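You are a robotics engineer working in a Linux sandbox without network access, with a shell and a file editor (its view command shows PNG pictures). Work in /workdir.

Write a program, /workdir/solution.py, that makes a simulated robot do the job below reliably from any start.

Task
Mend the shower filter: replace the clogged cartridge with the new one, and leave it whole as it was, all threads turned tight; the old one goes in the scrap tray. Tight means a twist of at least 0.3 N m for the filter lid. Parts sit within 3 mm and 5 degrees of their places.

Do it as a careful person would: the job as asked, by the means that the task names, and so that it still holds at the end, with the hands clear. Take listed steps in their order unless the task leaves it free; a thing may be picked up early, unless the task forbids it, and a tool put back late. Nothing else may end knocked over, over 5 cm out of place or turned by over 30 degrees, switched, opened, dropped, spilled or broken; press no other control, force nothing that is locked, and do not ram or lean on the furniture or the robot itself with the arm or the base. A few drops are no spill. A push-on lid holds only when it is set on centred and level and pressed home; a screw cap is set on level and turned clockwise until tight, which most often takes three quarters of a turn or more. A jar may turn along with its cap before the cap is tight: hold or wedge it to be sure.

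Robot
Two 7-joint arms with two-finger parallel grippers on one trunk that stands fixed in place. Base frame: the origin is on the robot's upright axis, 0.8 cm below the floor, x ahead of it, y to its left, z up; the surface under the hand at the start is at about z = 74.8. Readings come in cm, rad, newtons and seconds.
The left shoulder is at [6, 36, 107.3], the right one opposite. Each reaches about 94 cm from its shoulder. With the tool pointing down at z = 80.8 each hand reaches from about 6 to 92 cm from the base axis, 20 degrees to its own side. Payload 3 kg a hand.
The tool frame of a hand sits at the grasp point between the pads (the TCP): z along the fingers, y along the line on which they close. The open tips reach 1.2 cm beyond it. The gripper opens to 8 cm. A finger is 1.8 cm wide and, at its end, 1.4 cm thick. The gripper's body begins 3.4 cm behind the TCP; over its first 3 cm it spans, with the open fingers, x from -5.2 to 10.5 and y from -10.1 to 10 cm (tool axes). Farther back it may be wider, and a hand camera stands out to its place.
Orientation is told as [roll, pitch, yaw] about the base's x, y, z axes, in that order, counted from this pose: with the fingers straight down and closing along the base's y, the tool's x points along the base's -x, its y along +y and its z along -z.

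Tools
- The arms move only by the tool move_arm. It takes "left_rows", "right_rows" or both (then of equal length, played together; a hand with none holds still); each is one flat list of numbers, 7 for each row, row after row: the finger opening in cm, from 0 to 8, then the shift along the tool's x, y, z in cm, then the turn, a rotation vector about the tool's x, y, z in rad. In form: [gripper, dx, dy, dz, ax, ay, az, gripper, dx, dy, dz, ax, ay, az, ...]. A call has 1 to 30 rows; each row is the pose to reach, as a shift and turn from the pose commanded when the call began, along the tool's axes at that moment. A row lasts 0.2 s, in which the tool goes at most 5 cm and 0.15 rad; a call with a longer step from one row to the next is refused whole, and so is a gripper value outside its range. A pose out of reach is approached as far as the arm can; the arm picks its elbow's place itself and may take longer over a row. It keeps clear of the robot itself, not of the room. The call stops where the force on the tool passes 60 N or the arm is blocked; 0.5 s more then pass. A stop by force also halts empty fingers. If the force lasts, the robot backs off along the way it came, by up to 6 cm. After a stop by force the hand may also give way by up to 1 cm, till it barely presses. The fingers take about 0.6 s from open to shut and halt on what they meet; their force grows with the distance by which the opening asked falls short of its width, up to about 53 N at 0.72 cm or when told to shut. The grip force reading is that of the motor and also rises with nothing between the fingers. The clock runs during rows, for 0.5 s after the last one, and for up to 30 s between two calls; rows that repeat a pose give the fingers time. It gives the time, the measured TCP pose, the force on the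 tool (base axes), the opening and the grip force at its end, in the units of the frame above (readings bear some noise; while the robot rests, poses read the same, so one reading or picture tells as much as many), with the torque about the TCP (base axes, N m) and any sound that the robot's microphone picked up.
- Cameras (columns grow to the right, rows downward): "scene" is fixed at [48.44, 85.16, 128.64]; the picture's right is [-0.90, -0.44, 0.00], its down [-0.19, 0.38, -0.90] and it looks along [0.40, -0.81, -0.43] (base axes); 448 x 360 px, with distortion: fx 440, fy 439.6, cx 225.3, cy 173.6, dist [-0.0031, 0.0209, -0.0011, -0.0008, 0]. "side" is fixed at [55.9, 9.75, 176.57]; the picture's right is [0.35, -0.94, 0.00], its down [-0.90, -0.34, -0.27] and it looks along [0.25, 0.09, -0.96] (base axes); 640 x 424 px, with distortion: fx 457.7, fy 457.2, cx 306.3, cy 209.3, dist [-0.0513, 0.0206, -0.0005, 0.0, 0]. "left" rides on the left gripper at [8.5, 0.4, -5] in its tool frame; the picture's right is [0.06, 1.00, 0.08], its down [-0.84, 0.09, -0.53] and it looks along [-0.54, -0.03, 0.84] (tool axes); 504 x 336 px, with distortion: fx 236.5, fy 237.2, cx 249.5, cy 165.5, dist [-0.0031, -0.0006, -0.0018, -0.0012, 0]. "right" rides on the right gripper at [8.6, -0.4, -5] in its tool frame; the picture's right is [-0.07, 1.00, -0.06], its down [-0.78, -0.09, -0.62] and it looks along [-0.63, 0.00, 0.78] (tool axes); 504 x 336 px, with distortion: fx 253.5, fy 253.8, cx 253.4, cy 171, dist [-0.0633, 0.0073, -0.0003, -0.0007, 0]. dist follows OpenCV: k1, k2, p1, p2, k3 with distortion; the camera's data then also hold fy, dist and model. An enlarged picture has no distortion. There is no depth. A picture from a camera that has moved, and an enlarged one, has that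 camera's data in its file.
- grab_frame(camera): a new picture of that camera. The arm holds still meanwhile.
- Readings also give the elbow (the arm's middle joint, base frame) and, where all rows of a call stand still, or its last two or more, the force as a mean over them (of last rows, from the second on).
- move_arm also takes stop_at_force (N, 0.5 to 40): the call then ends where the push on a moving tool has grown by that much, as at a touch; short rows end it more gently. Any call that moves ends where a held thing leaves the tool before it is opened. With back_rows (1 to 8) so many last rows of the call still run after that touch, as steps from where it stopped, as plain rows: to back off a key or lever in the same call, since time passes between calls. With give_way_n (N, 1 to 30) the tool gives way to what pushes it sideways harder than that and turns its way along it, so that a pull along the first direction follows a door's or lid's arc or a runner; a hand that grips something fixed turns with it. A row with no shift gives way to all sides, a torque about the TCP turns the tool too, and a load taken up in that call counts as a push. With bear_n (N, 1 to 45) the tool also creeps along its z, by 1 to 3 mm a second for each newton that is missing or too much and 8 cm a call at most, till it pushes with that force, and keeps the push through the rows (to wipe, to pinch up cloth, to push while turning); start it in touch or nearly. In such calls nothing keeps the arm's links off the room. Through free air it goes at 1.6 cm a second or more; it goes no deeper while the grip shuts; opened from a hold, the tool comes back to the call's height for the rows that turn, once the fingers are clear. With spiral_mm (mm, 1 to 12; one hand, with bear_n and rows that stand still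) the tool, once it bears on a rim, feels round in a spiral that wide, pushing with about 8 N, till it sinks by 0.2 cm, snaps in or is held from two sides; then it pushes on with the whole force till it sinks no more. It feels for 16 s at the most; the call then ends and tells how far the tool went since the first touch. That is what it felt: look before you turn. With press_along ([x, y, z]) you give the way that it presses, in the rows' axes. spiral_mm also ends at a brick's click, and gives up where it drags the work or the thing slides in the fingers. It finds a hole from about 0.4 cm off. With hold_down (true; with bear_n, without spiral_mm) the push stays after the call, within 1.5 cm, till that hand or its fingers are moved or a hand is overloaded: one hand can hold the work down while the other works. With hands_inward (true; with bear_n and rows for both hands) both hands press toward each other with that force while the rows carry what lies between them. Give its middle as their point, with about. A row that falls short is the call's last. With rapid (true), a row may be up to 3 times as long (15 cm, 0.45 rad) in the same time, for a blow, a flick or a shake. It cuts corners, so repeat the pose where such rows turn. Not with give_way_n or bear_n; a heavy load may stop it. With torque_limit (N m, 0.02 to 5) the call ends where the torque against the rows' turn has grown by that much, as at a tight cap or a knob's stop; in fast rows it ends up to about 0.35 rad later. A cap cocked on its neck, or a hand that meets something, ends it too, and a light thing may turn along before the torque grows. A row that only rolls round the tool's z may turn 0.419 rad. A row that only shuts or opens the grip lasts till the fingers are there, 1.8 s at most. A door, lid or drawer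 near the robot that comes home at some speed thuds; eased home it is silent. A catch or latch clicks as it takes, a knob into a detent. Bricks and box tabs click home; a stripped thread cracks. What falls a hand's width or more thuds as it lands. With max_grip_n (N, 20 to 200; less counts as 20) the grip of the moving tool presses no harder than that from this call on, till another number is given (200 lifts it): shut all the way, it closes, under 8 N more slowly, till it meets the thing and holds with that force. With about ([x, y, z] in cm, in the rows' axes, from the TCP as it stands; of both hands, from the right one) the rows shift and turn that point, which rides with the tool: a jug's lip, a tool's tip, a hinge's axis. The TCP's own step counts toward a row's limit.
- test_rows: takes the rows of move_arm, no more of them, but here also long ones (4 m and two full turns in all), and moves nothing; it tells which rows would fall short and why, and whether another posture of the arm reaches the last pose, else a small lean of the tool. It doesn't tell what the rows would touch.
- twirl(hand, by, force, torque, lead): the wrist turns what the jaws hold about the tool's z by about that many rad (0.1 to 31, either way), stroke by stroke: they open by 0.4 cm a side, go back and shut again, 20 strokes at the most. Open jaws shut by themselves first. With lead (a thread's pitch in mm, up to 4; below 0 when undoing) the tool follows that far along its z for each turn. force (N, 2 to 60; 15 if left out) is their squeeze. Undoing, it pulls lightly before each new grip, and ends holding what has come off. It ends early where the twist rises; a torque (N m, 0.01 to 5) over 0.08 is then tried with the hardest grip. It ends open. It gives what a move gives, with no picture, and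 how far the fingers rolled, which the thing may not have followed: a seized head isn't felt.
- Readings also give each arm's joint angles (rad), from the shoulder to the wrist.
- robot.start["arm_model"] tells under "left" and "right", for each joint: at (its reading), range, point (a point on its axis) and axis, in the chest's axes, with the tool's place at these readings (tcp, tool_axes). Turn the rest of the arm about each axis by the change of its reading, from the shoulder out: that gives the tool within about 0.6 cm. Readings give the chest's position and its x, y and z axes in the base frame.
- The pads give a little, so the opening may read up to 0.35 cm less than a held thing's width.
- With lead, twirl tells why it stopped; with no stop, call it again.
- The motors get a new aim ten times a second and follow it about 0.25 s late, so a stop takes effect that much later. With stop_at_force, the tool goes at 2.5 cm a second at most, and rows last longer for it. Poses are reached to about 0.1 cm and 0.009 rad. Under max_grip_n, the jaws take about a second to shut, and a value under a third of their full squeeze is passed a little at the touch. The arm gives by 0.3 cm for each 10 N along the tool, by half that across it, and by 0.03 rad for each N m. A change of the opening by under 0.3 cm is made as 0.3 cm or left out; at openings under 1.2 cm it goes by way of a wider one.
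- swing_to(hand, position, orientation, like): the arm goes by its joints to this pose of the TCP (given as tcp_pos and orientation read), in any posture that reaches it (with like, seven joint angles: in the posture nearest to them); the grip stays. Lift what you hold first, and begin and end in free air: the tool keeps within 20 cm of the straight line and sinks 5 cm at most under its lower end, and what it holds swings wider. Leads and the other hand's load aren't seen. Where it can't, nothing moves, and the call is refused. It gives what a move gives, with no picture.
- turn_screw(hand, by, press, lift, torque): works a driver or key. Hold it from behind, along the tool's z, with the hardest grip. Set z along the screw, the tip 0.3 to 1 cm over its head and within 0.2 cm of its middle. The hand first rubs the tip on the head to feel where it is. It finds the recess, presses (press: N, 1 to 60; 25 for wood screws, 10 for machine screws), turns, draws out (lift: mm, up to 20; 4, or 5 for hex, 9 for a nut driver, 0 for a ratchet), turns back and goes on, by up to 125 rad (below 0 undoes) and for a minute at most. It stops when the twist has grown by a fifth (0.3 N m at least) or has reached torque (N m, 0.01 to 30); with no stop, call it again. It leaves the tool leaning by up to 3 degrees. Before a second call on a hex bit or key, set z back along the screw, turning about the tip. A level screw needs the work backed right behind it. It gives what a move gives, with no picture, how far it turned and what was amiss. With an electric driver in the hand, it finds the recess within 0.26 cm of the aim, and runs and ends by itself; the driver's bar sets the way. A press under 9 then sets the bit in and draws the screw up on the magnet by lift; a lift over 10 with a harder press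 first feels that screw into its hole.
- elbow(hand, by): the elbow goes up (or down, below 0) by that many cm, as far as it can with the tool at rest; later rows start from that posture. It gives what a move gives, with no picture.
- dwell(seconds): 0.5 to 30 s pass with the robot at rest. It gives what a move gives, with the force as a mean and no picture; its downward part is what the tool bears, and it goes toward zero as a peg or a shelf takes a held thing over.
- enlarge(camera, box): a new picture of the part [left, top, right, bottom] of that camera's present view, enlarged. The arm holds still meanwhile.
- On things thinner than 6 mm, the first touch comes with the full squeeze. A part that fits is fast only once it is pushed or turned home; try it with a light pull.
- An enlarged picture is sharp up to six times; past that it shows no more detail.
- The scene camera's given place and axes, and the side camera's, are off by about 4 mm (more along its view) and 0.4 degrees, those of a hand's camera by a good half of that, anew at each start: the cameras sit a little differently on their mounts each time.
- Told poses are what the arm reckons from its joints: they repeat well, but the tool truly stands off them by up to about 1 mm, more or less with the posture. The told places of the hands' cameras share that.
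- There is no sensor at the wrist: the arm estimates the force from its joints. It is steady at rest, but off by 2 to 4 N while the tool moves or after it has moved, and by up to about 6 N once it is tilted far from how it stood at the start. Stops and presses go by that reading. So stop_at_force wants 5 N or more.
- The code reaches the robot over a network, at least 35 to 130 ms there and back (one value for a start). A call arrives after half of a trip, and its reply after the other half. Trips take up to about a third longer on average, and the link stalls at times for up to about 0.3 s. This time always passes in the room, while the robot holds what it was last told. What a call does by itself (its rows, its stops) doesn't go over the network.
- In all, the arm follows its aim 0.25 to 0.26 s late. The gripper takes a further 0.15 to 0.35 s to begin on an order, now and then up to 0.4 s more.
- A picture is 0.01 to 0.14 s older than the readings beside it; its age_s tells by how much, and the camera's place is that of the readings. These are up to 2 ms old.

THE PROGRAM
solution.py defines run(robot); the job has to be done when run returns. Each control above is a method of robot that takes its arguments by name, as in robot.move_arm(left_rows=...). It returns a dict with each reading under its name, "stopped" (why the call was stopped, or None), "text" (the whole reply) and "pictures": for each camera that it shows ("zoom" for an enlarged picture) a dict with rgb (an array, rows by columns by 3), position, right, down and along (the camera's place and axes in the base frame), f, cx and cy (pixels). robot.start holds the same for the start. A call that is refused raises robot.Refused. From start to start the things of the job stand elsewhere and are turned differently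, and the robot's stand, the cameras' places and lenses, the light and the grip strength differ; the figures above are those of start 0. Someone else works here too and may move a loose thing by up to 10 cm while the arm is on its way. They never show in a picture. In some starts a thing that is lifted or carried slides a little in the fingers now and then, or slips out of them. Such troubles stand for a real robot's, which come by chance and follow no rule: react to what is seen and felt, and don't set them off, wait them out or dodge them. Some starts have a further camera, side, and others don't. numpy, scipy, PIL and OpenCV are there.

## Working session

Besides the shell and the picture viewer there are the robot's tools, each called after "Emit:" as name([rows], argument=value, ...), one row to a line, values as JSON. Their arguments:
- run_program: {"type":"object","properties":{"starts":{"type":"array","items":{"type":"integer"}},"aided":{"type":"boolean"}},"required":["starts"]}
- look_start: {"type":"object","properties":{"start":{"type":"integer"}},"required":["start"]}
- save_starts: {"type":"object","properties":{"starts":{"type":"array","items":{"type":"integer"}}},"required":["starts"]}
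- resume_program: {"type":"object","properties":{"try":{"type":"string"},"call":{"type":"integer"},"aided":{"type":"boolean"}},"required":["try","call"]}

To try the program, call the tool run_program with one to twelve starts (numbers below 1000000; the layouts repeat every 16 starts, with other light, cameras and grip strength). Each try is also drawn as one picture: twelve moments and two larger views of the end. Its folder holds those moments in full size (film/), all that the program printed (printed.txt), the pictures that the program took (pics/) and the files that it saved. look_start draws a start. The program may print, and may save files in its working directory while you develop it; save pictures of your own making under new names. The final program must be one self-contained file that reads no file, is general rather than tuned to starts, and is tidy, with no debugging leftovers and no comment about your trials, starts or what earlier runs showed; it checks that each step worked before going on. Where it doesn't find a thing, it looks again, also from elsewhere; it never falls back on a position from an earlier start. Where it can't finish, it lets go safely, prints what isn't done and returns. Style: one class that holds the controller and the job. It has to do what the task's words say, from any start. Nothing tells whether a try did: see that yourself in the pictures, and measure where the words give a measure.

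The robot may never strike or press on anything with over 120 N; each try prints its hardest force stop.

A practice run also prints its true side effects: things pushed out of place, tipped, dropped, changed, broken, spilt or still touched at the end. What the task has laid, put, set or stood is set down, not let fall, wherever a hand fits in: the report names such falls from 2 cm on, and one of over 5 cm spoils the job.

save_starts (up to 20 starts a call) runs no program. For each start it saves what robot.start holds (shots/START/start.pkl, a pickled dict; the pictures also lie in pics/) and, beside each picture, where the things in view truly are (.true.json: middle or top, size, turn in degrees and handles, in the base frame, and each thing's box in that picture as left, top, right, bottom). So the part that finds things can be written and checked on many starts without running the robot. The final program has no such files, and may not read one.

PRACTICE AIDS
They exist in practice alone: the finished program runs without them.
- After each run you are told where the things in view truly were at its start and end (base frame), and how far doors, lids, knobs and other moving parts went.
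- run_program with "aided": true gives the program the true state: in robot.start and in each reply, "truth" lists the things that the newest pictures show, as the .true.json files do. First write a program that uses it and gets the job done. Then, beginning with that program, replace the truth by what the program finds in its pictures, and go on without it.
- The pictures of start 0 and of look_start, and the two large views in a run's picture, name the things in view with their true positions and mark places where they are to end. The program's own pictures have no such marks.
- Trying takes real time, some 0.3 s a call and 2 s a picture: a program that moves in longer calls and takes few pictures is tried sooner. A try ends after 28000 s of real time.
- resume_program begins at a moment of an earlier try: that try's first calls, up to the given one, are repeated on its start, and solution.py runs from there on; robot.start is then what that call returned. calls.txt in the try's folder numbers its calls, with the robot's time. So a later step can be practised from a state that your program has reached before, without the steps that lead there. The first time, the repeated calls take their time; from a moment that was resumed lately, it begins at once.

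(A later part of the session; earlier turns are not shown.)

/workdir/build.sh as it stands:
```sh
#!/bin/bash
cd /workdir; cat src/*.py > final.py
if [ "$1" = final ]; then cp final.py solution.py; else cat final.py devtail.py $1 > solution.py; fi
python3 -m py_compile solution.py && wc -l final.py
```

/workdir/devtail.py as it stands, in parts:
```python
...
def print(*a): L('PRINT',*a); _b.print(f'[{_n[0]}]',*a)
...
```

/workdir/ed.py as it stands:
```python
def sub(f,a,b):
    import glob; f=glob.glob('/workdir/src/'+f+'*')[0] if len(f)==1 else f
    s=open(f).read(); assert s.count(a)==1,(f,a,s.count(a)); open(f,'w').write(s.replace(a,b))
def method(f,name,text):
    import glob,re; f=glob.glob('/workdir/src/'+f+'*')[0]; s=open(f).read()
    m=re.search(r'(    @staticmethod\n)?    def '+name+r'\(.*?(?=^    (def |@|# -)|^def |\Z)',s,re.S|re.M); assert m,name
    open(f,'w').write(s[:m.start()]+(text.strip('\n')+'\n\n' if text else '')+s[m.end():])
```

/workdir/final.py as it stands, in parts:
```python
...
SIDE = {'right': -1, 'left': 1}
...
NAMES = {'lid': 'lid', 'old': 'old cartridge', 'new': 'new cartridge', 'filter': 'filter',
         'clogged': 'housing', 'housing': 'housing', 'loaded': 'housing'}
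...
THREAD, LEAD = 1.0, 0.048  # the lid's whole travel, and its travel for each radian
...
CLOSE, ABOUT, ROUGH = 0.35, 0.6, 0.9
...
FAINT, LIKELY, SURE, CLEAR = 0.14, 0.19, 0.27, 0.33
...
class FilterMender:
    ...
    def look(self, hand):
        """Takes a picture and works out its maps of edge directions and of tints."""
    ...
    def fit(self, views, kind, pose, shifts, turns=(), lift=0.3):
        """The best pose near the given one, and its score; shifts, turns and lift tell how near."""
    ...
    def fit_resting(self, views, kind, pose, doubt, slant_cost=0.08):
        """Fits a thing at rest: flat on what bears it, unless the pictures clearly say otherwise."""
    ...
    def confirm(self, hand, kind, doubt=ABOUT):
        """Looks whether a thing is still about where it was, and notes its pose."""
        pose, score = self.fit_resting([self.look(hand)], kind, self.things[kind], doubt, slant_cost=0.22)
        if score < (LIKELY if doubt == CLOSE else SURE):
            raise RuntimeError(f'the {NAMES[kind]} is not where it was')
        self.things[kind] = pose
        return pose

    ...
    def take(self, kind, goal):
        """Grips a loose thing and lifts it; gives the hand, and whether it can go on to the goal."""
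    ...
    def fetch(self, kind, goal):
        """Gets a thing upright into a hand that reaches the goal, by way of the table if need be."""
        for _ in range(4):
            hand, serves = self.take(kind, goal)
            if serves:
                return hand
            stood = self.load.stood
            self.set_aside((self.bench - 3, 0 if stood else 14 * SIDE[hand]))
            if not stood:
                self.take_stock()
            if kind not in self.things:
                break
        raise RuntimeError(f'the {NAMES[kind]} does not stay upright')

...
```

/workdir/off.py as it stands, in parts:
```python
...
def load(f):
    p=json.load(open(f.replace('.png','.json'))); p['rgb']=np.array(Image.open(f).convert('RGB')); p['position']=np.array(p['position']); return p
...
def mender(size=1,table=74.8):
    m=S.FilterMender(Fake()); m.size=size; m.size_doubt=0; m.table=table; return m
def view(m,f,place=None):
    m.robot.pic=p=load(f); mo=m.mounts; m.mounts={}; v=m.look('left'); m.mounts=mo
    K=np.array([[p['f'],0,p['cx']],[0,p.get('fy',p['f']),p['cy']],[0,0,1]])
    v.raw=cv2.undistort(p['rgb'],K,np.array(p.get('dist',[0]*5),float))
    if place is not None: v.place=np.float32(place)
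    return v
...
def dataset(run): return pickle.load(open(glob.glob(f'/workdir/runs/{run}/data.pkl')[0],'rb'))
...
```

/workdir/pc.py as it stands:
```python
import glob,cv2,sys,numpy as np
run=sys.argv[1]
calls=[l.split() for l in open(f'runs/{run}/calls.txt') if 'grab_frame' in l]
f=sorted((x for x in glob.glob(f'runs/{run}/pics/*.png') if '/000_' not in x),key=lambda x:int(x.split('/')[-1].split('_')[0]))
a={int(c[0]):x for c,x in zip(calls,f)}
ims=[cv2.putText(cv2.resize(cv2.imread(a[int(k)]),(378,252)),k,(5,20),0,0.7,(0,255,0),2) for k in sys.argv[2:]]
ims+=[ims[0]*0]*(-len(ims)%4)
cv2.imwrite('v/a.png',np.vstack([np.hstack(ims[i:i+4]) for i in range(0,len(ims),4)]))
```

Emit:
run_program(starts=[400,401,402,403,404,405,406,407,408,409,410,411])

```text
start 400: the program ran to its end; ended at 1065 s after 492 calls; force stops 0; side effects: none; picture: runs/073_start400/film.png
truly, at the start (base frame, cm): new cartridge middle [74.9, 33.3, 80.8], turned -83.0 degrees; filter lid middle [78.9, 15.1, 86.1], turned -121.0 degrees; scrap tray top [82.0, -5.0, 76.4], turned 97.0 degrees; scrap tray middle [82.0, -5.0, 77.6], turned 97.0 degrees; filter housing middle [78.9, 15.1, 80.1], turned -74.0 degrees; shower filter kit board middle [81.0, 12.8, 75.4], turned -83.0 degrees
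truly, at the end (base frame, cm): new cartridge middle [78.8, 15.0, 81.6], turned -101.0 degrees; filter lid middle [78.9, 15.0, 85.8], turned -76.0 degrees; clogged cartridge middle [82.7, -4.8, 81.2], turned -91.0 degrees; scrap tray top [82.0, -5.0, 76.4], turned 97.0 degrees; filter housing middle [78.9, 15.0, 80.1], turned -88.0 degrees; shower filter kit board middle [81.0, 12.8, 75.4], turned -83.0 degrees; scrap tray middle [82.0, -5.0, 77.6], turned 97.0 degrees
Setback: the lid is not where it was.
The lid has taken a twist of 1.13 N m.
The filter is mended.

start 401: the program ran to its end; ended at 945 s after 448 calls; force stops 0; side effects: none; picture: runs/073_start401/film.png
truly, at the start (base frame, cm): new cartridge middle [77.6, 34.0, 80.0], turned 126.0 degrees; filter lid middle [80.3, 11.2, 85.1], turned 141.0 degrees; scrap tray top [82.5, -8.2, 75.7], turned 93.0 degrees; scrap tray middle [82.5, -8.2, 76.8], turned 93.0 degrees
truly, at the end (base frame, cm): new cartridge middle [80.6, 11.1, 80.8], turned 127.0 degrees; filter lid middle [80.5, 11.2, 84.9], turned -71.0 degrees; clogged cartridge middle [82.4, -8.1, 80.4], turned -118.0 degrees; scrap tray top [82.5, -8.2, 75.7], turned 93.0 degrees; filter housing middle [80.5, 11.2, 79.3], turned -100.0 degrees; shower filter kit board middle [82.5, 10.3, 74.8], turned -87.0 degrees; scrap tray middle [82.5, -8.2, 76.8], turned 93.0 degrees
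The lid has taken a twist of 1.26 N m.
The filter is mended.

start 402: the program ran to its end; ended at 1078 s after 516 calls; force stops 0; side effects: none; picture: runs/073_start402/film.png
truly, at the start (base frame, cm): new cartridge middle [82.5, 22.1, 80.6], turned -123.0 degrees; filter lid middle [80.1, 5.9, 85.3], turned -106.0 degrees; scrap tray top [84.3, -12.0, 76.5], turned 87.0 degrees; filter housing middle [80.1, 5.9, 79.9], turned -106.0 degrees
truly, at the end (base frame, cm): new cartridge middle [80.5, 6.1, 81.4], turned -128.0 degrees; filter lid middle [80.4, 6.1, 85.3], turned -79.0 degrees; clogged cartridge middle [84.8, -11.8, 81.0], turned -127.0 degrees; scrap tray top [84.3, -12.0, 76.5], turned 87.0 degrees; filter housing middle [80.4, 6.1, 79.9], turned -115.0 degrees; scrap tray middle [84.3, -12.0, 77.7], turned 87.0 degrees
The lid has taken a twist of 1.10 N m.
The filter is mended.

start 403: the program ran to its end; ended at 1032 s after 473 calls; force stops 0; side effects: none; picture: runs/073_start403/film.png
truly, at the start (base frame, cm): new cartridge middle [77.5, 32.2, 79.8], turned -42.0 degrees; filter lid middle [80.3, 14.0, 84.2], turned -85.0 degrees; scrap tray top [84.3, -2.3, 75.9], turned 97.0 degrees; filter housing middle [80.3, 14.0, 79.1], turned -85.0 degrees
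truly, at the end (base frame, cm): new cartridge middle [80.4, 13.8, 80.5], turned -49.0 degrees; filter lid middle [80.3, 13.8, 84.2], turned -85.0 degrees; clogged cartridge middle [83.9, -2.3, 80.1], turned -119.0 degrees; scrap tray top [84.3, -2.3, 75.9], turned 97.0 degrees; filter housing middle [80.3, 13.8, 79.1], turned -92.0 degrees; shower filter kit board middle [82.7, 13.7, 74.9], turned -84.0 degrees
The lid has taken a twist of 0.77 N m.
The filter is mended.

start 404: the program ran to its end; ended at 1094 s after 504 calls; force stops 0; side effects: none; picture: runs/073_start404/film.png
truly, at the start (base frame, cm): new cartridge middle [75.3, 31.4, 80.3], turned -102.0 degrees; filter lid middle [80.3, 11.8, 85.5], turned 15.0 degrees; scrap tray top [83.8, -3.6, 75.9], turned 97.0 degrees; scrap tray middle [83.8, -3.6, 77.0], turned 97.0 degrees; filter housing middle [80.3, 11.8, 79.6], turned -76.0 degrees; shower filter kit board middle [81.4, 14.0, 75.0], turned -83.0 degrees
truly, at the end (base frame, cm): new cartridge middle [80.4, 11.7, 81.2], turned -110.0 degrees; filter lid middle [80.4, 11.8, 85.4], turned -55.0 degrees; clogged cartridge middle [84.0, -3.4, 80.7], turned -109.0 degrees; scrap tray top [83.8, -3.6, 75.9], turned 97.0 degrees; filter housing middle [80.4, 11.8, 79.6], turned -81.0 degrees; shower filter kit board middle [81.4, 14.0, 75.0], turned -83.0 degrees
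Setback: the lid is not where it was.
The lid has taken a twist of 1.33 N m.
The filter is mended.

start 405: the program ran to its end; ended at 1096 s after 532 calls; force stops 0; side effects: none; picture: runs/073_start405/film.png
truly, at the start (base frame, cm): new cartridge middle [79.8, 30.0, 79.4], turned -106.0 degrees; filter lid middle [79.2, 4.7, 84.8], turned 161.0 degrees; scrap tray top [82.2, -10.7, 74.9], turned 85.0 degrees; scrap tray middle [82.2, -10.7, 76.0], turned 85.0 degrees; filter housing middle [79.2, 4.7, 78.6], turned -91.0 degrees; shower filter kit board middle [82.8, 5.9, 73.9], turned -89.0 degrees
truly, at the end (base frame, cm): new cartridge middle [79.3, 4.5, 80.2], turned -112.0 degrees; filter lid middle [79.2, 4.5, 84.6], turned -82.0 degrees; clogged cartridge middle [81.7, -10.9, 79.8], turned -91.0 degrees; scrap tray top [82.2, -10.7, 74.9], turned 85.0 degrees; scrap tray middle [82.2, -10.7, 76.0], turned 85.0 degrees; filter housing middle [79.2, 4.5, 78.6], turned -97.0 degrees; shower filter kit board middle [82.8, 5.9, 73.9], turned -89.0 degrees
The lid has taken a twist of 1.22 N m.
The filter is mended.

start 406: the program ran to its end; ended at 1138 s after 529 calls; force stops 0; side effects: none; picture: runs/073_start406/film.png
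truly, at the start (base frame, cm): new cartridge middle [76.8, 35.2, 80.9], turned 50.0 degrees; filter lid middle [80.2, 11.2, 85.9], turned -70.0 degrees; scrap tray top [83.8, -4.3, 76.5], turned 98.0 degrees; scrap tray middle [83.8, -4.3, 77.6], turned 98.0 degrees; filter housing middle [80.2, 11.2, 80.1], turned -70.0 degrees
truly, at the end (base frame, cm): new cartridge middle [80.4, 11.0, 81.7], turned 43.0 degrees; filter lid middle [80.2, 11.0, 85.9], turned -60.0 degrees; clogged cartridge middle [84.3, -3.7, 81.3], turned -103.0 degrees; scrap tray top [83.8, -4.3, 76.5], turned 98.0 degrees; filter housing middle [80.2, 11.0, 80.1], turned -81.0 degrees; shower filter kit board middle [82.6, 12.6, 75.5], turned -84.0 degrees; scrap tray middle [83.8, -4.3, 77.6], turned 98.0 degrees
The lid has taken a twist of 0.81 N m.
The filter is mended.

start 407: the program ran to its end; ended at 1146 s after 511 calls; force stops 0; side effects: none; picture: runs/073_start407/film.png
truly, at the start (base frame, cm): new cartridge middle [76.7, 28.5, 79.3], turned 9.0 degrees; filter lid middle [77.9, 3.6, 84.2], turned 36.0 degrees; scrap tray top [82.1, -13.1, 75.2], turned 104.0 degrees; scrap tray middle [82.1, -13.1, 76.4], turned 104.0 degrees; filter housing middle [77.9, 3.7, 78.6], turned -88.0 degrees; shower filter kit board middle [81.5, 6.0, 74.1], turned -87.0 degrees
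truly, at the end (base frame, cm): new cartridge middle [78.2, 3.6, 80.1], turned 6.0 degrees; filter lid middle [78.1, 3.6, 84.1], turned -115.0 degrees; clogged cartridge middle [81.8, -13.0, 79.7], turned -89.0 degrees; scrap tray top [82.1, -13.1, 75.2], turned 104.0 degrees; scrap tray middle [82.1, -13.1, 76.4], turned 104.0 degrees; filter housing middle [78.1, 3.6, 78.6], turned -91.0 degrees; shower filter kit board middle [81.5, 6.0, 74.1], turned -87.0 degrees
The lid has taken a twist of 0.97 N m.
The filter is mended.

start 408: the program ran to its end; ended at 1161 s after 526 calls; force stops 0; side effects: none; picture: runs/073_start408/film.png
truly, at the start (base frame, cm): new cartridge middle [81.4, 13.1, 78.9], turned 65.0 degrees; filter lid middle [80.6, -5.7, 83.4], turned -91.0 degrees; scrap tray top [82.7, -21.7, 74.9], turned 85.0 degrees
truly, at the end (base frame, cm): new cartridge middle [80.8, -5.4, 79.6], turned 54.0 degrees; filter lid middle [80.7, -5.4, 83.4], turned -54.0 degrees; clogged cartridge middle [82.1, -21.5, 79.2], turned -94.0 degrees; scrap tray top [82.7, -21.7, 74.9], turned 85.0 degrees; scrap tray middle [82.7, -21.7, 76.0], turned 85.0 degrees; filter housing middle [80.7, -5.4, 78.2], turned -92.0 degrees
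Setback: the lid is not where it was.
The lid has taken a twist of 1.08 N m.
The filter is mended.

start 409: the program ran to its end; ended at 1005 s after 485 calls; force stops 0; side effects: none; picture: runs/073_start409/film.png
truly, at the start (base frame, cm): new cartridge middle [81.7, 11.7, 79.1], turned -171.0 degrees; filter lid middle [82.8, -11.8, 84.0], turned -101.0 degrees; scrap tray top [83.7, -25.8, 74.8], turned 88.0 degrees; filter housing middle [82.8, -11.8, 78.4], turned -101.0 degrees
truly, at the end (base frame, cm): new cartridge middle [82.9, -11.6, 79.9], turned -179.0 degrees; filter lid middle [82.8, -11.6, 84.0], turned -57.0 degrees; clogged cartridge middle [83.2, -25.7, 79.5], turned -118.0 degrees; scrap tray top [83.7, -25.8, 74.8], turned 88.0 degrees; scrap tray middle [83.7, -25.8, 76.0], turned 88.0 degrees; filter housing middle [82.8, -11.6, 78.4], turned -108.0 degrees; shower filter kit board middle [85.5, -9.1, 73.8], turned -90.0 degrees
The lid has taken a twist of 0.71 N m.
The filter is mended.

start 410: the program ran to its end; ended at 956 s after 445 calls; force stops 0; side effects: none; picture: runs/073_start410/film.png
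truly, at the start (base frame, cm): new cartridge middle [77.6, 28.0, 80.5], turned 4.0 degrees; filter lid middle [79.0, 11.5, 85.6], turned -81.0 degrees; scrap tray top [82.5, -7.2, 76.1], turned -100.0 degrees; scrap tray middle [82.5, -7.2, 77.2], turned -100.0 degrees; filter housing middle [79.0, 11.5, 79.8], turned -81.0 degrees
truly, at the end (base frame, cm): new cartridge middle [79.2, 11.6, 81.4], turned 1.0 degrees; filter lid middle [79.1, 11.7, 85.6], turned -53.0 degrees; clogged cartridge middle [83.1, -6.9, 80.9], turned -99.0 degrees; scrap tray top [82.5, -7.2, 76.1], turned -100.0 degrees; filter housing middle [79.1, 11.7, 79.8], turned -85.0 degrees; shower filter kit board middle [81.8, 9.2, 75.1], turned -87.0 degrees; scrap tray middle [82.5, -7.2, 77.2], turned -100.0 degrees
The lid has taken a twist of 0.79 N m.
The filter is mended.

start 411: the program ran to its end; ended at 1121 s after 532 calls; force stops 0; side effects: none; picture: runs/073_start411/film.png
truly, at the start (base frame, cm): new cartridge middle [76.8, 33.8, 80.1], turned 164.0 degrees; filter lid middle [78.4, 13.7, 85.2], turned -12.0 degrees; scrap tray top [84.0, -6.3, 75.6], turned 91.0 degrees; scrap tray middle [84.0, -6.3, 76.8], turned 91.0 degrees; filter housing middle [78.4, 13.7, 79.3], turned -76.0 degrees
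truly, at the end (base frame, cm): new cartridge middle [78.5, 13.8, 80.9], turned 161.0 degrees; filter lid middle [78.5, 13.8, 85.1], turned -108.0 degrees; clogged cartridge middle [84.2, -5.9, 80.5], turned -92.0 degrees; scrap tray top [84.0, -6.3, 75.6], turned 91.0 degrees; filter housing middle [78.5, 13.8, 79.3], turned -71.0 degrees; shower filter kit board middle [81.6, 12.5, 74.6], turned -84.0 degrees; scrap tray middle [84.0, -6.3, 76.8], turned 91.0 degrees
Setback: the old cartridge has slid to the fingertips.
The lid has taken a twist of 1.07 N m.
The filter is mended.
```

```bash
cd /workdir; md5sum solution.py; grep -n "open(\|truth\|pickle\|start [0-9]\|TODO" solution.py; grep -c "^class " solution.py; grep -n "print(" solution.py | cut -c1-110
```

```text
f9ec668bcbff7194d0c11da0d5e39caa  solution.py
1
895:                print(f'While setting down: {setback}.')
1011:                print(f'The lid has taken a twist of {twists[-1]:.2f} N m.')
1214:                print(f'Setback: {setback}.')
1233:        print(f'Not done: {", ".join(undone)}.' if undone else 'The filter is mended.')
```

Emit:
run_program(starts=[412,413,414,415,50016,60001,70002,80003,90008,100009,110010,120013])

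```text
start 412: the program ran to its end; ended at 1122 s after 523 calls; force stops 0; side effects: none; picture: runs/074_start412/film.png
truly, at the start (base frame, cm): new cartridge middle [77.1, 31.0, 80.8], turned 141.0 degrees; filter lid middle [79.7, 14.2, 85.8], turned -74.0 degrees; scrap tray top [83.2, -5.8, 76.4], turned 100.0 degrees; filter housing middle [79.7, 14.2, 80.1], turned -74.0 degrees; scrap tray middle [83.2, -5.8, 77.5], turned 100.0 degrees; shower filter kit board middle [82.0, 11.6, 75.5], turned -85.0 degrees
truly, at the end (base frame, cm): new cartridge middle [79.9, 14.0, 81.6], turned 120.0 degrees; filter lid middle [79.8, 14.0, 85.8], turned -38.0 degrees; clogged cartridge middle [83.3, -5.6, 81.2], turned -93.0 degrees; scrap tray top [83.2, -5.8, 76.4], turned 100.0 degrees; filter housing middle [79.8, 14.0, 80.1], turned -90.0 degrees; shower filter kit board middle [82.0, 11.6, 75.5], turned -85.0 degrees; scrap tray middle [83.2, -5.8, 77.5], turned 100.0 degrees
Setback: the lid is not where it was.
The lid has taken a twist of 0.91 N m.
The filter is mended.

start 413: the program ran to its end; ended at 1299 s after 602 calls; force stops 0; side effects: none; picture: runs/074_start413/film.png
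truly, at the start (base frame, cm): new cartridge middle [80.1, 28.1, 80.6], turned -60.0 degrees; filter lid middle [79.2, 7.4, 85.8], turned -95.0 degrees; scrap tray top [81.4, -11.7, 76.1], turned 91.0 degrees; scrap tray middle [81.4, -11.7, 77.2], turned 91.0 degrees; filter housing middle [79.2, 7.4, 79.9], turned -95.0 degrees
truly, at the end (base frame, cm): new cartridge middle [79.4, 7.5, 81.5], turned -61.0 degrees; filter lid middle [79.3, 7.4, 85.8], turned -77.0 degrees; clogged cartridge middle [81.7, -11.5, 81.0], turned -90.0 degrees; scrap tray top [81.4, -11.7, 76.1], turned 91.0 degrees; filter housing middle [79.3, 7.4, 79.9], turned -91.0 degrees; scrap tray middle [81.4, -11.7, 77.2], turned 91.0 degrees; shower filter kit board middle [82.1, 6.5, 75.1], turned -89.0 degrees
The lid has taken a twist of 1.23 N m.
The filter is mended.

start 414: the program ran to its end; ended at 1253 s after 581 calls; force stops 0; side effects: none; picture: runs/074_start414/film.png
truly, at the start (base frame, cm): new cartridge middle [75.0, 29.7, 79.5], turned 92.0 degrees; filter lid middle [77.9, 11.1, 84.3], turned -71.0 degrees; scrap tray top [81.5, -5.4, 75.3], turned 99.0 degrees; filter housing middle [77.9, 11.1, 78.8], turned -71.0 degrees
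truly, at the end (base frame, cm): new cartridge middle [78.0, 11.0, 80.3], turned 83.0 degrees; filter lid middle [78.0, 11.0, 84.3], turned -86.0 degrees; clogged cartridge middle [81.7, -5.1, 79.9], turned -86.0 degrees; scrap tray top [81.5, -5.4, 75.3], turned 99.0 degrees; filter housing middle [78.0, 11.0, 78.8], turned -78.0 degrees; shower filter kit board middle [81.2, 10.4, 74.3], turned -85.0 degrees; scrap tray middle [81.5, -5.4, 76.5], turned 99.0 degrees
Setback: the lid is not where it was.
The lid has taken a twist of 0.89 N m.
The filter is mended.

start 415: the program ran to its end; ended at 1074 s after 498 calls; force stops 0; side effects: none; picture: runs/074_start415/film.png
truly, at the start (base frame, cm): new cartridge middle [79.7, 21.4, 80.2], turned -60.0 degrees; filter lid middle [78.8, -2.4, 85.2], turned 175.0 degrees; scrap tray top [81.2, -18.8, 76.1], turned 95.0 degrees; filter housing middle [78.8, -2.4, 79.6], turned -107.0 degrees; scrap tray middle [81.2, -18.8, 77.2], turned 95.0 degrees
truly, at the end (base frame, cm): new cartridge middle [78.7, -2.5, 81.0], turned -63.0 degrees; filter lid middle [78.7, -2.4, 84.9], turned -136.0 degrees; clogged cartridge middle [81.4, -18.6, 80.6], turned -109.0 degrees; scrap tray top [81.2, -18.8, 76.1], turned 95.0 degrees; scrap tray middle [81.2, -18.8, 77.2], turned 95.0 degrees; filter housing middle [78.7, -2.4, 79.6], turned -114.0 degrees
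The lid has taken a twist of 0.82 N m.
The filter is mended.

start 50016: the program ran to its end; ended at 1080 s after 522 calls; force stops 0; side effects: none; picture: runs/074_start50016/film.png
truly, at the start (base frame, cm): new cartridge middle [74.9, 33.3, 80.8], turned -83.0 degrees; filter lid middle [78.9, 15.1, 86.1], turned -121.0 degrees; scrap tray top [82.0, -5.0, 76.4], turned 97.0 degrees; scrap tray middle [82.0, -5.0, 77.6], turned 97.0 degrees
truly, at the end (base frame, cm): new cartridge middle [79.1, 14.9, 81.6], turned -84.0 degrees; filter lid middle [79.0, 14.9, 85.8], turned -62.0 degrees; clogged cartridge middle [82.2, -4.8, 81.2], turned -91.0 degrees; scrap tray top [82.0, -5.0, 76.4], turned 97.0 degrees; filter housing middle [79.0, 14.9, 80.1], turned -57.0 degrees; shower filter kit board middle [81.0, 12.8, 75.4], turned -83.0 degrees; scrap tray middle [82.0, -5.0, 77.6], turned 97.0 degrees
Setback: the old cartridge has slid to the fingertips.
The lid has taken a twist of 1.23 N m.
The filter is mended.

start 60001: the program ran to its end; ended at 1247 s after 545 calls; force stops 0; side effects: none; picture: runs/074_start60001/film.png
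truly, at the start (base frame, cm): new cartridge middle [77.6, 34.0, 80.0], turned 126.0 degrees; filter lid middle [80.3, 11.2, 85.1], turned 141.0 degrees; scrap tray top [82.5, -8.2, 75.7], turned 93.0 degrees; scrap tray middle [82.5, -8.2, 76.8], turned 93.0 degrees; filter housing middle [80.3, 11.2, 79.3], turned -101.0 degrees; shower filter kit board middle [82.5, 10.3, 74.8], turned -87.0 degrees
truly, at the end (base frame, cm): new cartridge middle [80.3, 10.9, 80.8], turned 100.0 degrees; filter lid middle [80.3, 11.0, 84.9], turned -50.0 degrees; clogged cartridge middle [82.7, -8.0, 80.4], turned -119.0 degrees; scrap tray top [82.5, -8.2, 75.7], turned 93.0 degrees; filter housing middle [80.3, 11.0, 79.3], turned -122.0 degrees; shower filter kit board middle [82.5, 10.3, 74.8], turned -87.0 degrees; scrap tray middle [82.5, -8.2, 76.8], turned 93.0 degrees
Setback: the lid has slid to the fingertips.
Setback: the new cartridge has slipped out.
The lid has taken a twist of 1.10 N m.
The filter is mended.

start 70002: the program ran to its end; ended at 1064 s after 497 calls; force stops 0; side effects: none; picture: runs/074_start70002/film.png
truly, at the start (base frame, cm): new cartridge middle [82.5, 22.1, 80.6], turned -123.0 degrees; filter lid middle [80.1, 5.9, 85.3], turned -106.0 degrees; scrap tray top [84.3, -12.0, 76.5], turned 87.0 degrees; scrap tray middle [84.3, -12.0, 77.7], turned 87.0 degrees
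truly, at the end (base frame, cm): new cartridge middle [80.4, 5.8, 81.4], turned -151.0 degrees; filter lid middle [80.4, 6.0, 85.3], turned -97.0 degrees; clogged cartridge middle [84.4, -11.9, 81.0], turned -123.0 degrees; scrap tray top [84.3, -12.0, 76.5], turned 87.0 degrees; scrap tray middle [84.3, -12.0, 77.7], turned 87.0 degrees; filter housing middle [80.4, 6.0, 79.9], turned -137.0 degrees
The lid has taken a twist of 1.22 N m.
The filter is mended.

start 80003: the program ran to its end; ended at 1034 s after 479 calls; force stops 0; side effects: none; picture: runs/074_start80003/film.png
truly, at the start (base frame, cm): new cartridge middle [77.5, 32.2, 79.8], turned -42.0 degrees; filter lid middle [80.3, 14.0, 84.2], turned -85.0 degrees; scrap tray top [84.3, -2.3, 75.9], turned 97.0 degrees; scrap tray middle [84.3, -2.3, 76.9], turned 97.0 degrees; filter housing middle [80.3, 14.0, 79.1], turned -85.0 degrees
truly, at the end (base frame, cm): new cartridge middle [80.4, 13.9, 80.5], turned -51.0 degrees; filter lid middle [80.3, 13.9, 84.2], turned -90.0 degrees; clogged cartridge middle [83.9, -1.8, 80.1], turned -120.0 degrees; scrap tray top [84.3, -2.3, 75.9], turned 97.0 degrees; filter housing middle [80.3, 13.9, 79.1], turned -95.0 degrees; shower filter kit board middle [82.7, 13.7, 74.9], turned -84.0 degrees
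The lid has taken a twist of 1.11 N m.
The filter is mended.

start 90008: the program ran to its end; ended at 993 s after 469 calls; force stops 0; side effects: none; picture: runs/074_start90008/film.png
truly, at the start (base frame, cm): new cartridge middle [81.4, 13.1, 78.9], turned 65.0 degrees; filter lid middle [80.6, -5.7, 83.4], turned -91.0 degrees; scrap tray top [82.7, -21.7, 74.9], turned 85.0 degrees; scrap tray middle [82.7, -21.7, 76.0], turned 85.0 degrees; filter housing middle [80.6, -5.7, 78.2], turned -91.0 degrees
truly, at the end (base frame, cm): new cartridge middle [80.6, -5.7, 79.6], turned 44.0 degrees; filter lid middle [80.7, -5.7, 83.4], turned -63.0 degrees; clogged cartridge middle [81.8, -21.7, 79.2], turned -90.0 degrees; scrap tray top [82.7, -21.7, 74.9], turned 85.0 degrees; scrap tray middle [82.7, -21.7, 76.0], turned 85.0 degrees; filter housing middle [80.7, -5.7, 78.2], turned -110.0 degrees
The lid has taken a twist of 1.28 N m.
The filter is mended.

start 100009: the program ran to its end; ended at 2835 s after 1238 calls; force stops 0; side effects: none; picture: runs/074_start100009/film.png
truly, at the start (base frame, cm): new cartridge middle [81.7, 11.7, 79.1], turned -171.0 degrees; filter lid middle [82.8, -11.7, 84.0], turned -101.0 degrees; scrap tray top [83.7, -25.7, 74.8], turned 88.0 degrees; scrap tray middle [83.7, -25.7, 76.0], turned 88.0 degrees; filter housing middle [82.8, -11.7, 78.4], turned -101.0 degrees
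truly, at the end (base frame, cm): new cartridge middle [82.9, -12.0, 79.9], turned -173.0 degrees; filter lid middle [83.0, -11.9, 84.0], turned 61.0 degrees; clogged cartridge middle [84.2, -25.7, 79.5], turned -108.0 degrees; scrap tray top [83.7, -25.7, 74.8], turned 88.0 degrees; scrap tray middle [83.7, -25.7, 76.0], turned 88.0 degrees; filter housing middle [83.0, -11.9, 78.4], turned -93.0 degrees; shower filter kit board middle [85.5, -9.0, 73.8], turned -90.0 degrees
Setback: the filter has slid to the fingertips.
Setback: the old cartridge has slid to the fingertips.
Setback: the filter is not where it was.
Setback: the filter is not where it was.
Setback: the filter is not where it was.
Setback: the filter is not where it was.
Setback: the filter is not where it was.
Setback: something is in the way under the filter.
While setting down: something is in the way under the filter.
Setback: the lid has slipped out.
Setback: the lid does not stay upright.
Setback: the lid does not stay upright.
Setback: the lid does not stay upright.
Setback: the lid has slipped out.
The lid has taken a twist of 1.40 N m.
The filter is mended.

start 110010: the program ran to its end; ended at 978 s after 446 calls; force stops 0; side effects: none; picture: runs/074_start110010/film.png
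truly, at the start (base frame, cm): new cartridge middle [77.6, 28.0, 80.5], turned 4.0 degrees; filter lid middle [79.0, 11.5, 85.6], turned -82.0 degrees; scrap tray top [82.5, -7.3, 76.1], turned -100.0 degrees; scrap tray middle [82.5, -7.3, 77.2], turned -100.0 degrees
truly, at the end (base frame, cm): new cartridge middle [79.1, 11.6, 81.4], turned -4.0 degrees; filter lid middle [79.1, 11.5, 85.6], turned -52.0 degrees; clogged cartridge middle [82.5, -6.8, 80.9], turned -105.0 degrees; scrap tray top [82.6, -7.3, 76.1], turned -100.0 degrees; filter housing middle [79.1, 11.5, 79.8], turned -88.0 degrees; shower filter kit board middle [81.8, 9.1, 75.1], turned -87.0 degrees; scrap tray middle [82.6, -7.3, 77.2], turned -100.0 degrees
The lid has taken a twist of 0.99 N m.
The filter is mended.

start 120013: the program ran to its end; ended at 1418 s after 648 calls; force stops 0; side effects: none; picture: runs/074_start120013/film.png
truly, at the start (base frame, cm): new cartridge middle [80.1, 28.1, 80.6], turned -60.0 degrees; filter lid middle [79.2, 7.5, 85.8], turned -95.0 degrees; scrap tray top [81.4, -11.6, 76.1], turned 91.0 degrees; scrap tray middle [81.4, -11.6, 77.2], turned 91.0 degrees; filter housing middle [79.2, 7.5, 79.9], turned -95.0 degrees
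truly, at the end (base frame, cm): new cartridge middle [79.4, 7.1, 81.5], turned -59.0 degrees; filter lid middle [79.3, 7.1, 85.8], turned -52.0 degrees; clogged cartridge middle [81.8, -11.5, 81.0], turned -91.0 degrees; scrap tray top [81.4, -11.6, 76.1], turned 91.0 degrees; filter housing middle [79.3, 7.1, 79.9], turned -91.0 degrees; scrap tray middle [81.4, -11.6, 77.2], turned 91.0 degrees; shower filter kit board middle [82.1, 6.5, 75.1], turned -89.0 degrees
Setback: the old cartridge has slid to the fingertips.
Setback: the old cartridge has slipped out.
The lid has taken a twist of 1.37 N m.
The filter is mended.
```

```bash
cd /workdir && python3 - <<'E'
import subprocess,glob,json
run='074_start100009'
calls=[int(l.split()[0]) for l in open(f'runs/{run}/calls.txt') if 'grab_frame' in l]
f=sorted((x for x in glob.glob(f'runs/{run}/pics/*.json') if '/000_' not in x),key=lambda x:int(x.split('/')[-1].split('_')[0]))
side=[i for i,x in enumerate(f) if 'left' in x and json.load(open(x))['along'][1]<-0.7 and calls[i]>380]
i=side[0]; ks=[calls[k] for k in (i-3,i-1,i,side[4],side[4]+8,side[4]+12,side[4]+22,len(calls)-1)]
print([calls[k] for k in side],ks); subprocess.run(['python3','pc.py',run,*map(str,ks)])
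E
```

```text
[427, 444, 461, 478, 495, 1092, 1093, 1100, 1215, 1217] [413, 420, 427, 495, 516, 528, 566, 1236]
```

View /workdir/v/a.png

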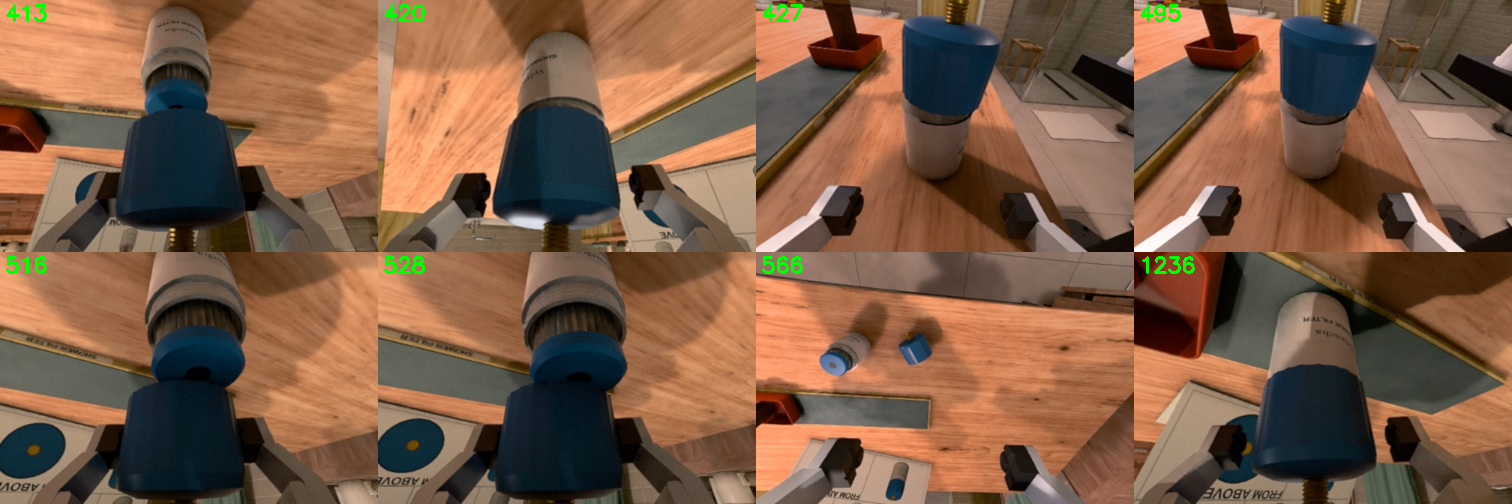

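```bash
cd /workdir && python3 - <<'E'
import subprocess,glob,json
run='074_start100009'
calls=[int(l.split()[0]) for l in open(f'runs/{run}/calls.txt') if 'grab_frame' in l]
f=sorted((x for x in glob.glob(f'runs/{run}/pics/*.json') if '/000_' not in x),key=lambda x:int(x.split('/')[-1].split('_')[0]))
low=[(calls[i],x.split('_')[-1][0],round(json.load(open(x))['position'][2])) for i,x in enumerate(f) if json.load(open(x))['position'][2]<97 and 530<calls[i]<1090]
print(*['%d%s%d'%l for l in low]); subprocess.run(['python3','pc.py',run,*[str(l[0]) for l in low if l[0]>566][:12]])
E
```

```text
551l88 556l86 580l83 585l91 591l89 593l89 616l89 617l89 622l86 624l86 647l89 648l89 653l86 655l86 678l89 679l89 684l86 686l86 728l89 729l89 734l86 736l86 759l89 760l89 765l86 767l86 794l89 795l89 800l86 802l86 825l89 826l89 831l86 833l86 875l89 876l89 881l86 883l86 906l89 907l89 912l86 914l86 937l89 938l89 943l86 945l86 968l89 969l89 974l86 976l86 1014l89 1015l89 1020l86 1022l86 1045l89 1046l89 1051l86 1053l86 1074l85 1077l79 1080l81 1083l91
```

View /workdir/v/a.png

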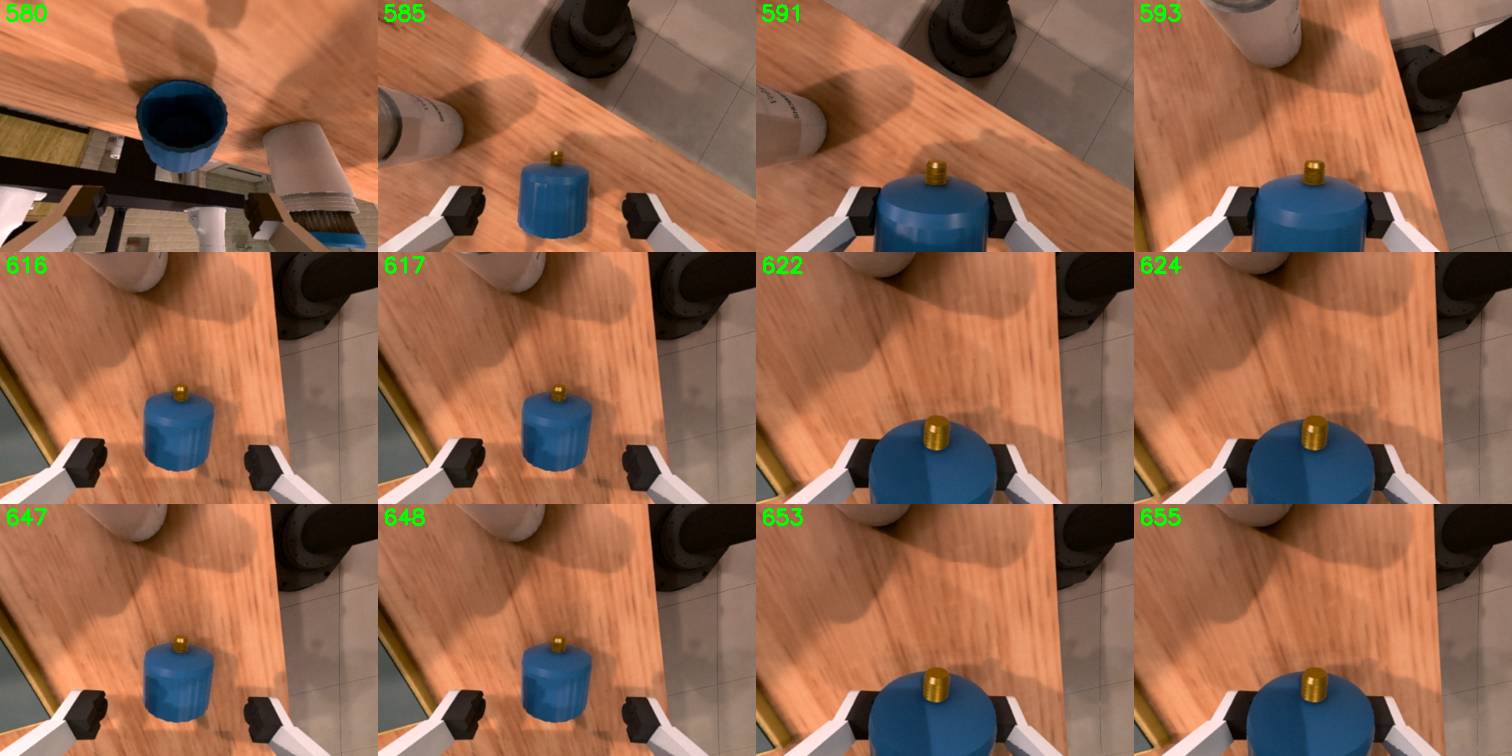

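```bash
cd /workdir && python3 - <<'E'
from ed import *
sub('e','''        for _ in range(4):
            hand, serves = self.take(kind, goal)''','''        for aside in (14, 22, 28, 18):  # a neighbour may bar the grip that stands it up
            hand, serves = self.take(kind, goal)''')
sub('e',"0 if stood else 14 * SIDE[hand]","0 if stood else aside * SIDE[hand]")
E
cat src/*.py > final.py; cat > t3.py <<'E'
from off import *
np.set_printoptions(precision=2,suppress=True,linewidth=200)
def pics(run):
    calls=[l.split() for l in open(f'runs/{run}/calls.txt') if 'grab_frame' in l]
    f=sorted((x for x in glob.glob(f'runs/{run}/pics/*.png') if '/000_' not in x),key=lambda x:int(x.split('/')[-1].split('_')[0]))
    return {int(c[0]):x for c,x in zip(calls,f)}
def known(s):
    r=next(r for r in sorted(glob.glob('runs/06[02]*')) if int(r.split('start')[1])%16==s%16); d=dataset(r[5:])[30]; return d['size'],d['table']
for run,ks in(('074_start100009',(427,495,1100)),('071_start301',(453,470,896))):
    A=pics(run); m=mender(*known(int(run.split('start')[1]))); print(m.size,m.table)
    for k in ks:
        v=[view(m,A[k])]; p=np.r_[v[0].place[0]+0.4,v[0].place[1]-11.8,m.table,0,0,1,1,1]
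        p=m.fit(v,'flank',p,np.diag([.7,.7,.2]))[0]; p[7]=1
        print(k,*m.fit_resting(v,'filter',p,0.6,0.22),*m.fit_resting(v,'flank',p,0.6,0.22),
              'moved',np.array([m.fit_resting(v,'flank',p+np.r_[d,0,0,0,0,0,0],0.6,0.22)[1] for d in((4,0),(-5,0),(0,-5),(7,-3),(-7,-5))]))
E
python3 t3.py | sed 's/\(0\.[0-9][0-9]\)[0-9]*/\1/g'
```

```text
0.98 73.32
427 [65.56 -0.43 73.33  0.    0.    1.    0.98  1.22] 0.22 [65.61 -0.4  73.4   0.    0.    1.    0.98  1.  ] 0.40 moved [0.1  0.07 0.09 0.09 0.07]
495 [65.65 -0.27 73.55  0.    0.    1.    0.98  1.04] 0.43 [65.65 -0.31 73.5   0.    0.    1.    0.98  1.  ] 0.41 moved [0.11 0.07 0.12 0.08 0.09]
1100 [65.44 -0.38 73.37  0.    0.    1.    0.98  1.03] 0.43 [65.45 -0.33 73.5   0.    0.    1.    0.98  1.  ] 0.43 moved [0.09 0.07 0.1  0.14 0.11]
1.03328185798735 74.48
453 [64.1  -0.69 74.42  0.    0.    1.    1.03  1.15] 0.25 [64.74 -0.45 74.39  0.    0.    1.    1.03  1.  ] 0.45 moved [0.15 0.1  0.07 0.15 0.16]
470 [64.09 -0.61 74.43  0.    0.    1.    1.03  1.19] 0.25 [64.76 -0.48 74.35  0.    0.    1.    1.03  1.  ] 0.45 moved [0.16 0.11 0.11 0.15 0.18]
896 [63.86 -0.77 74.41  0.    0.    1.    1.03  0.99] 0.44 [63.87 -0.67 74.38  0.    0.    1.    1.03  1.  ] 0.42 moved [0.15 0.18 0.12 0.18 0.22]
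```

```bash
cd /workdir && python3 - <<'E'
from ed import *
method('c','confirm','''    def confirm(self, hand, kind, doubt=ABOUT):
        """Looks whether a thing is still about where it was, and notes its pose."""
        views, checks = [self.look(hand)], [(kind, LIKELY if doubt == CLOSE else SURE)]
        if kind == 'filter' and self.things[kind][7] > THREAD / 2:  # a loose lid may sit cocked
            checks.append(('flank', CLEAR))
        for shape, least in checks:
            pose, score = self.fit_resting(views, shape, self.things[kind], doubt, slant_cost=0.22)
            if score >= least:
                self.things[kind] = pose
                return pose
        raise RuntimeError(f'the {NAMES[kind]} is not where it was')
''')
E
cat > hook_c.py <<'E'
def _hook(m):
    m.table=73.32; m.size=0.98; m.size_doubt=0; m.home=np.array([82.8,-11.7]); m.bench=82.8-14.5; m.tray=np.array([83.7,-25.7]); m.body='filter'
    m.mounts={'right':np.zeros((2,3)),'left':np.zeros((2,3))}
    a=m.attempt
    m.attempt=lambda step: True if m.stage<3 else a(step)
E
./build.sh hook_c.py; diff <(cat src_073/*.py) final.py | grep -c '^[<>]'
```

```text
1241 final.py
18
```

Emit:
resume_program(try="074_start100009", call=616, aided=true)

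```text
start 100009: the program ran to its end; ended at 2078 s after 285 calls; force stops 0; side effects: none; picture: runs/075_start100009/film.png
truly, at the start (base frame, cm): new cartridge middle [81.7, 11.7, 79.1], turned -171.0 degrees; filter lid middle [82.8, -11.7, 84.0], turned -101.0 degrees; scrap tray top [83.7, -25.7, 74.8], turned 88.0 degrees; scrap tray middle [83.7, -25.7, 76.0], turned 88.0 degrees; filter housing middle [82.8, -11.7, 78.4], turned -101.0 degrees
truly, at the end (base frame, cm): new cartridge middle [82.5, -11.6, 79.9], turned -170.0 degrees; filter lid middle [82.6, -11.4, 84.0], turned 114.0 degrees; clogged cartridge middle [84.2, -25.7, 79.5], turned -108.0 degrees; scrap tray top [83.7, -25.7, 74.8], turned 88.0 degrees; scrap tray middle [83.7, -25.7, 76.0], turned 88.0 degrees; filter housing middle [82.6, -11.4, 78.4], turned -91.0 degrees; shower filter kit board middle [85.5, -9.0, 73.8], turned -90.0 degrees
[258] The lid has taken a twist of 1.28 N m.
[285] The filter is mended.
```

Emit:
resume_program(try="074_start100009", call=421, aided=true)

```text
start 100009: the program ran to its end; ended at 3746 s after 1072 calls; force stops 0; side effects: filter housing was pushed out of place; picture: runs/076_start100009/film.png
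truly, at the start (base frame, cm): new cartridge middle [81.7, 11.7, 79.1], turned -171.0 degrees; filter lid middle [82.8, -11.7, 84.0], turned -101.0 degrees; scrap tray top [83.7, -25.7, 74.8], turned 88.0 degrees; scrap tray middle [83.7, -25.7, 76.0], turned 88.0 degrees; filter housing middle [82.8, -11.7, 78.4], turned -101.0 degrees
truly, at the end (base frame, cm): new cartridge middle [65.6, -0.5, 78.8], turned -171.0 degrees; filter lid middle [80.3, 0.2, 77.4], turned 82.0 degrees; clogged cartridge middle [84.2, -25.7, 79.5], turned -108.0 degrees; scrap tray top [83.7, -25.7, 74.8], turned 88.0 degrees; scrap tray middle [83.7, -25.7, 76.0], turned 88.0 degrees; filter housing middle [65.5, -0.4, 77.2], turned -93.0 degrees; shower filter kit board middle [85.5, -9.0, 73.8], turned -90.0 degrees
[37] Setback: the filter is not to be seen in the hand.
[39] While setting down: the filter is not to be seen in the hand.
[137] Setback: the lid is not to be seen.
[231] Setback: the lid is not to be seen.
[325] Setback: the lid is not to be seen.
[418] Setback: the lid is not to be seen.
[519] Setback: the lid is not to be seen.
[612] Setback: the lid is not to be seen.
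[696] Setback: the left hand fell short: the arm does not follow.
[791] Setback: the lid is not to be seen.
[884] Setback: the lid is not to be seen.
[978] Setback: the lid is not to be seen.
[1071] Setback: the lid is not to be seen.
[1072] Not done: screwing the lid tight, putting the filter back.
```

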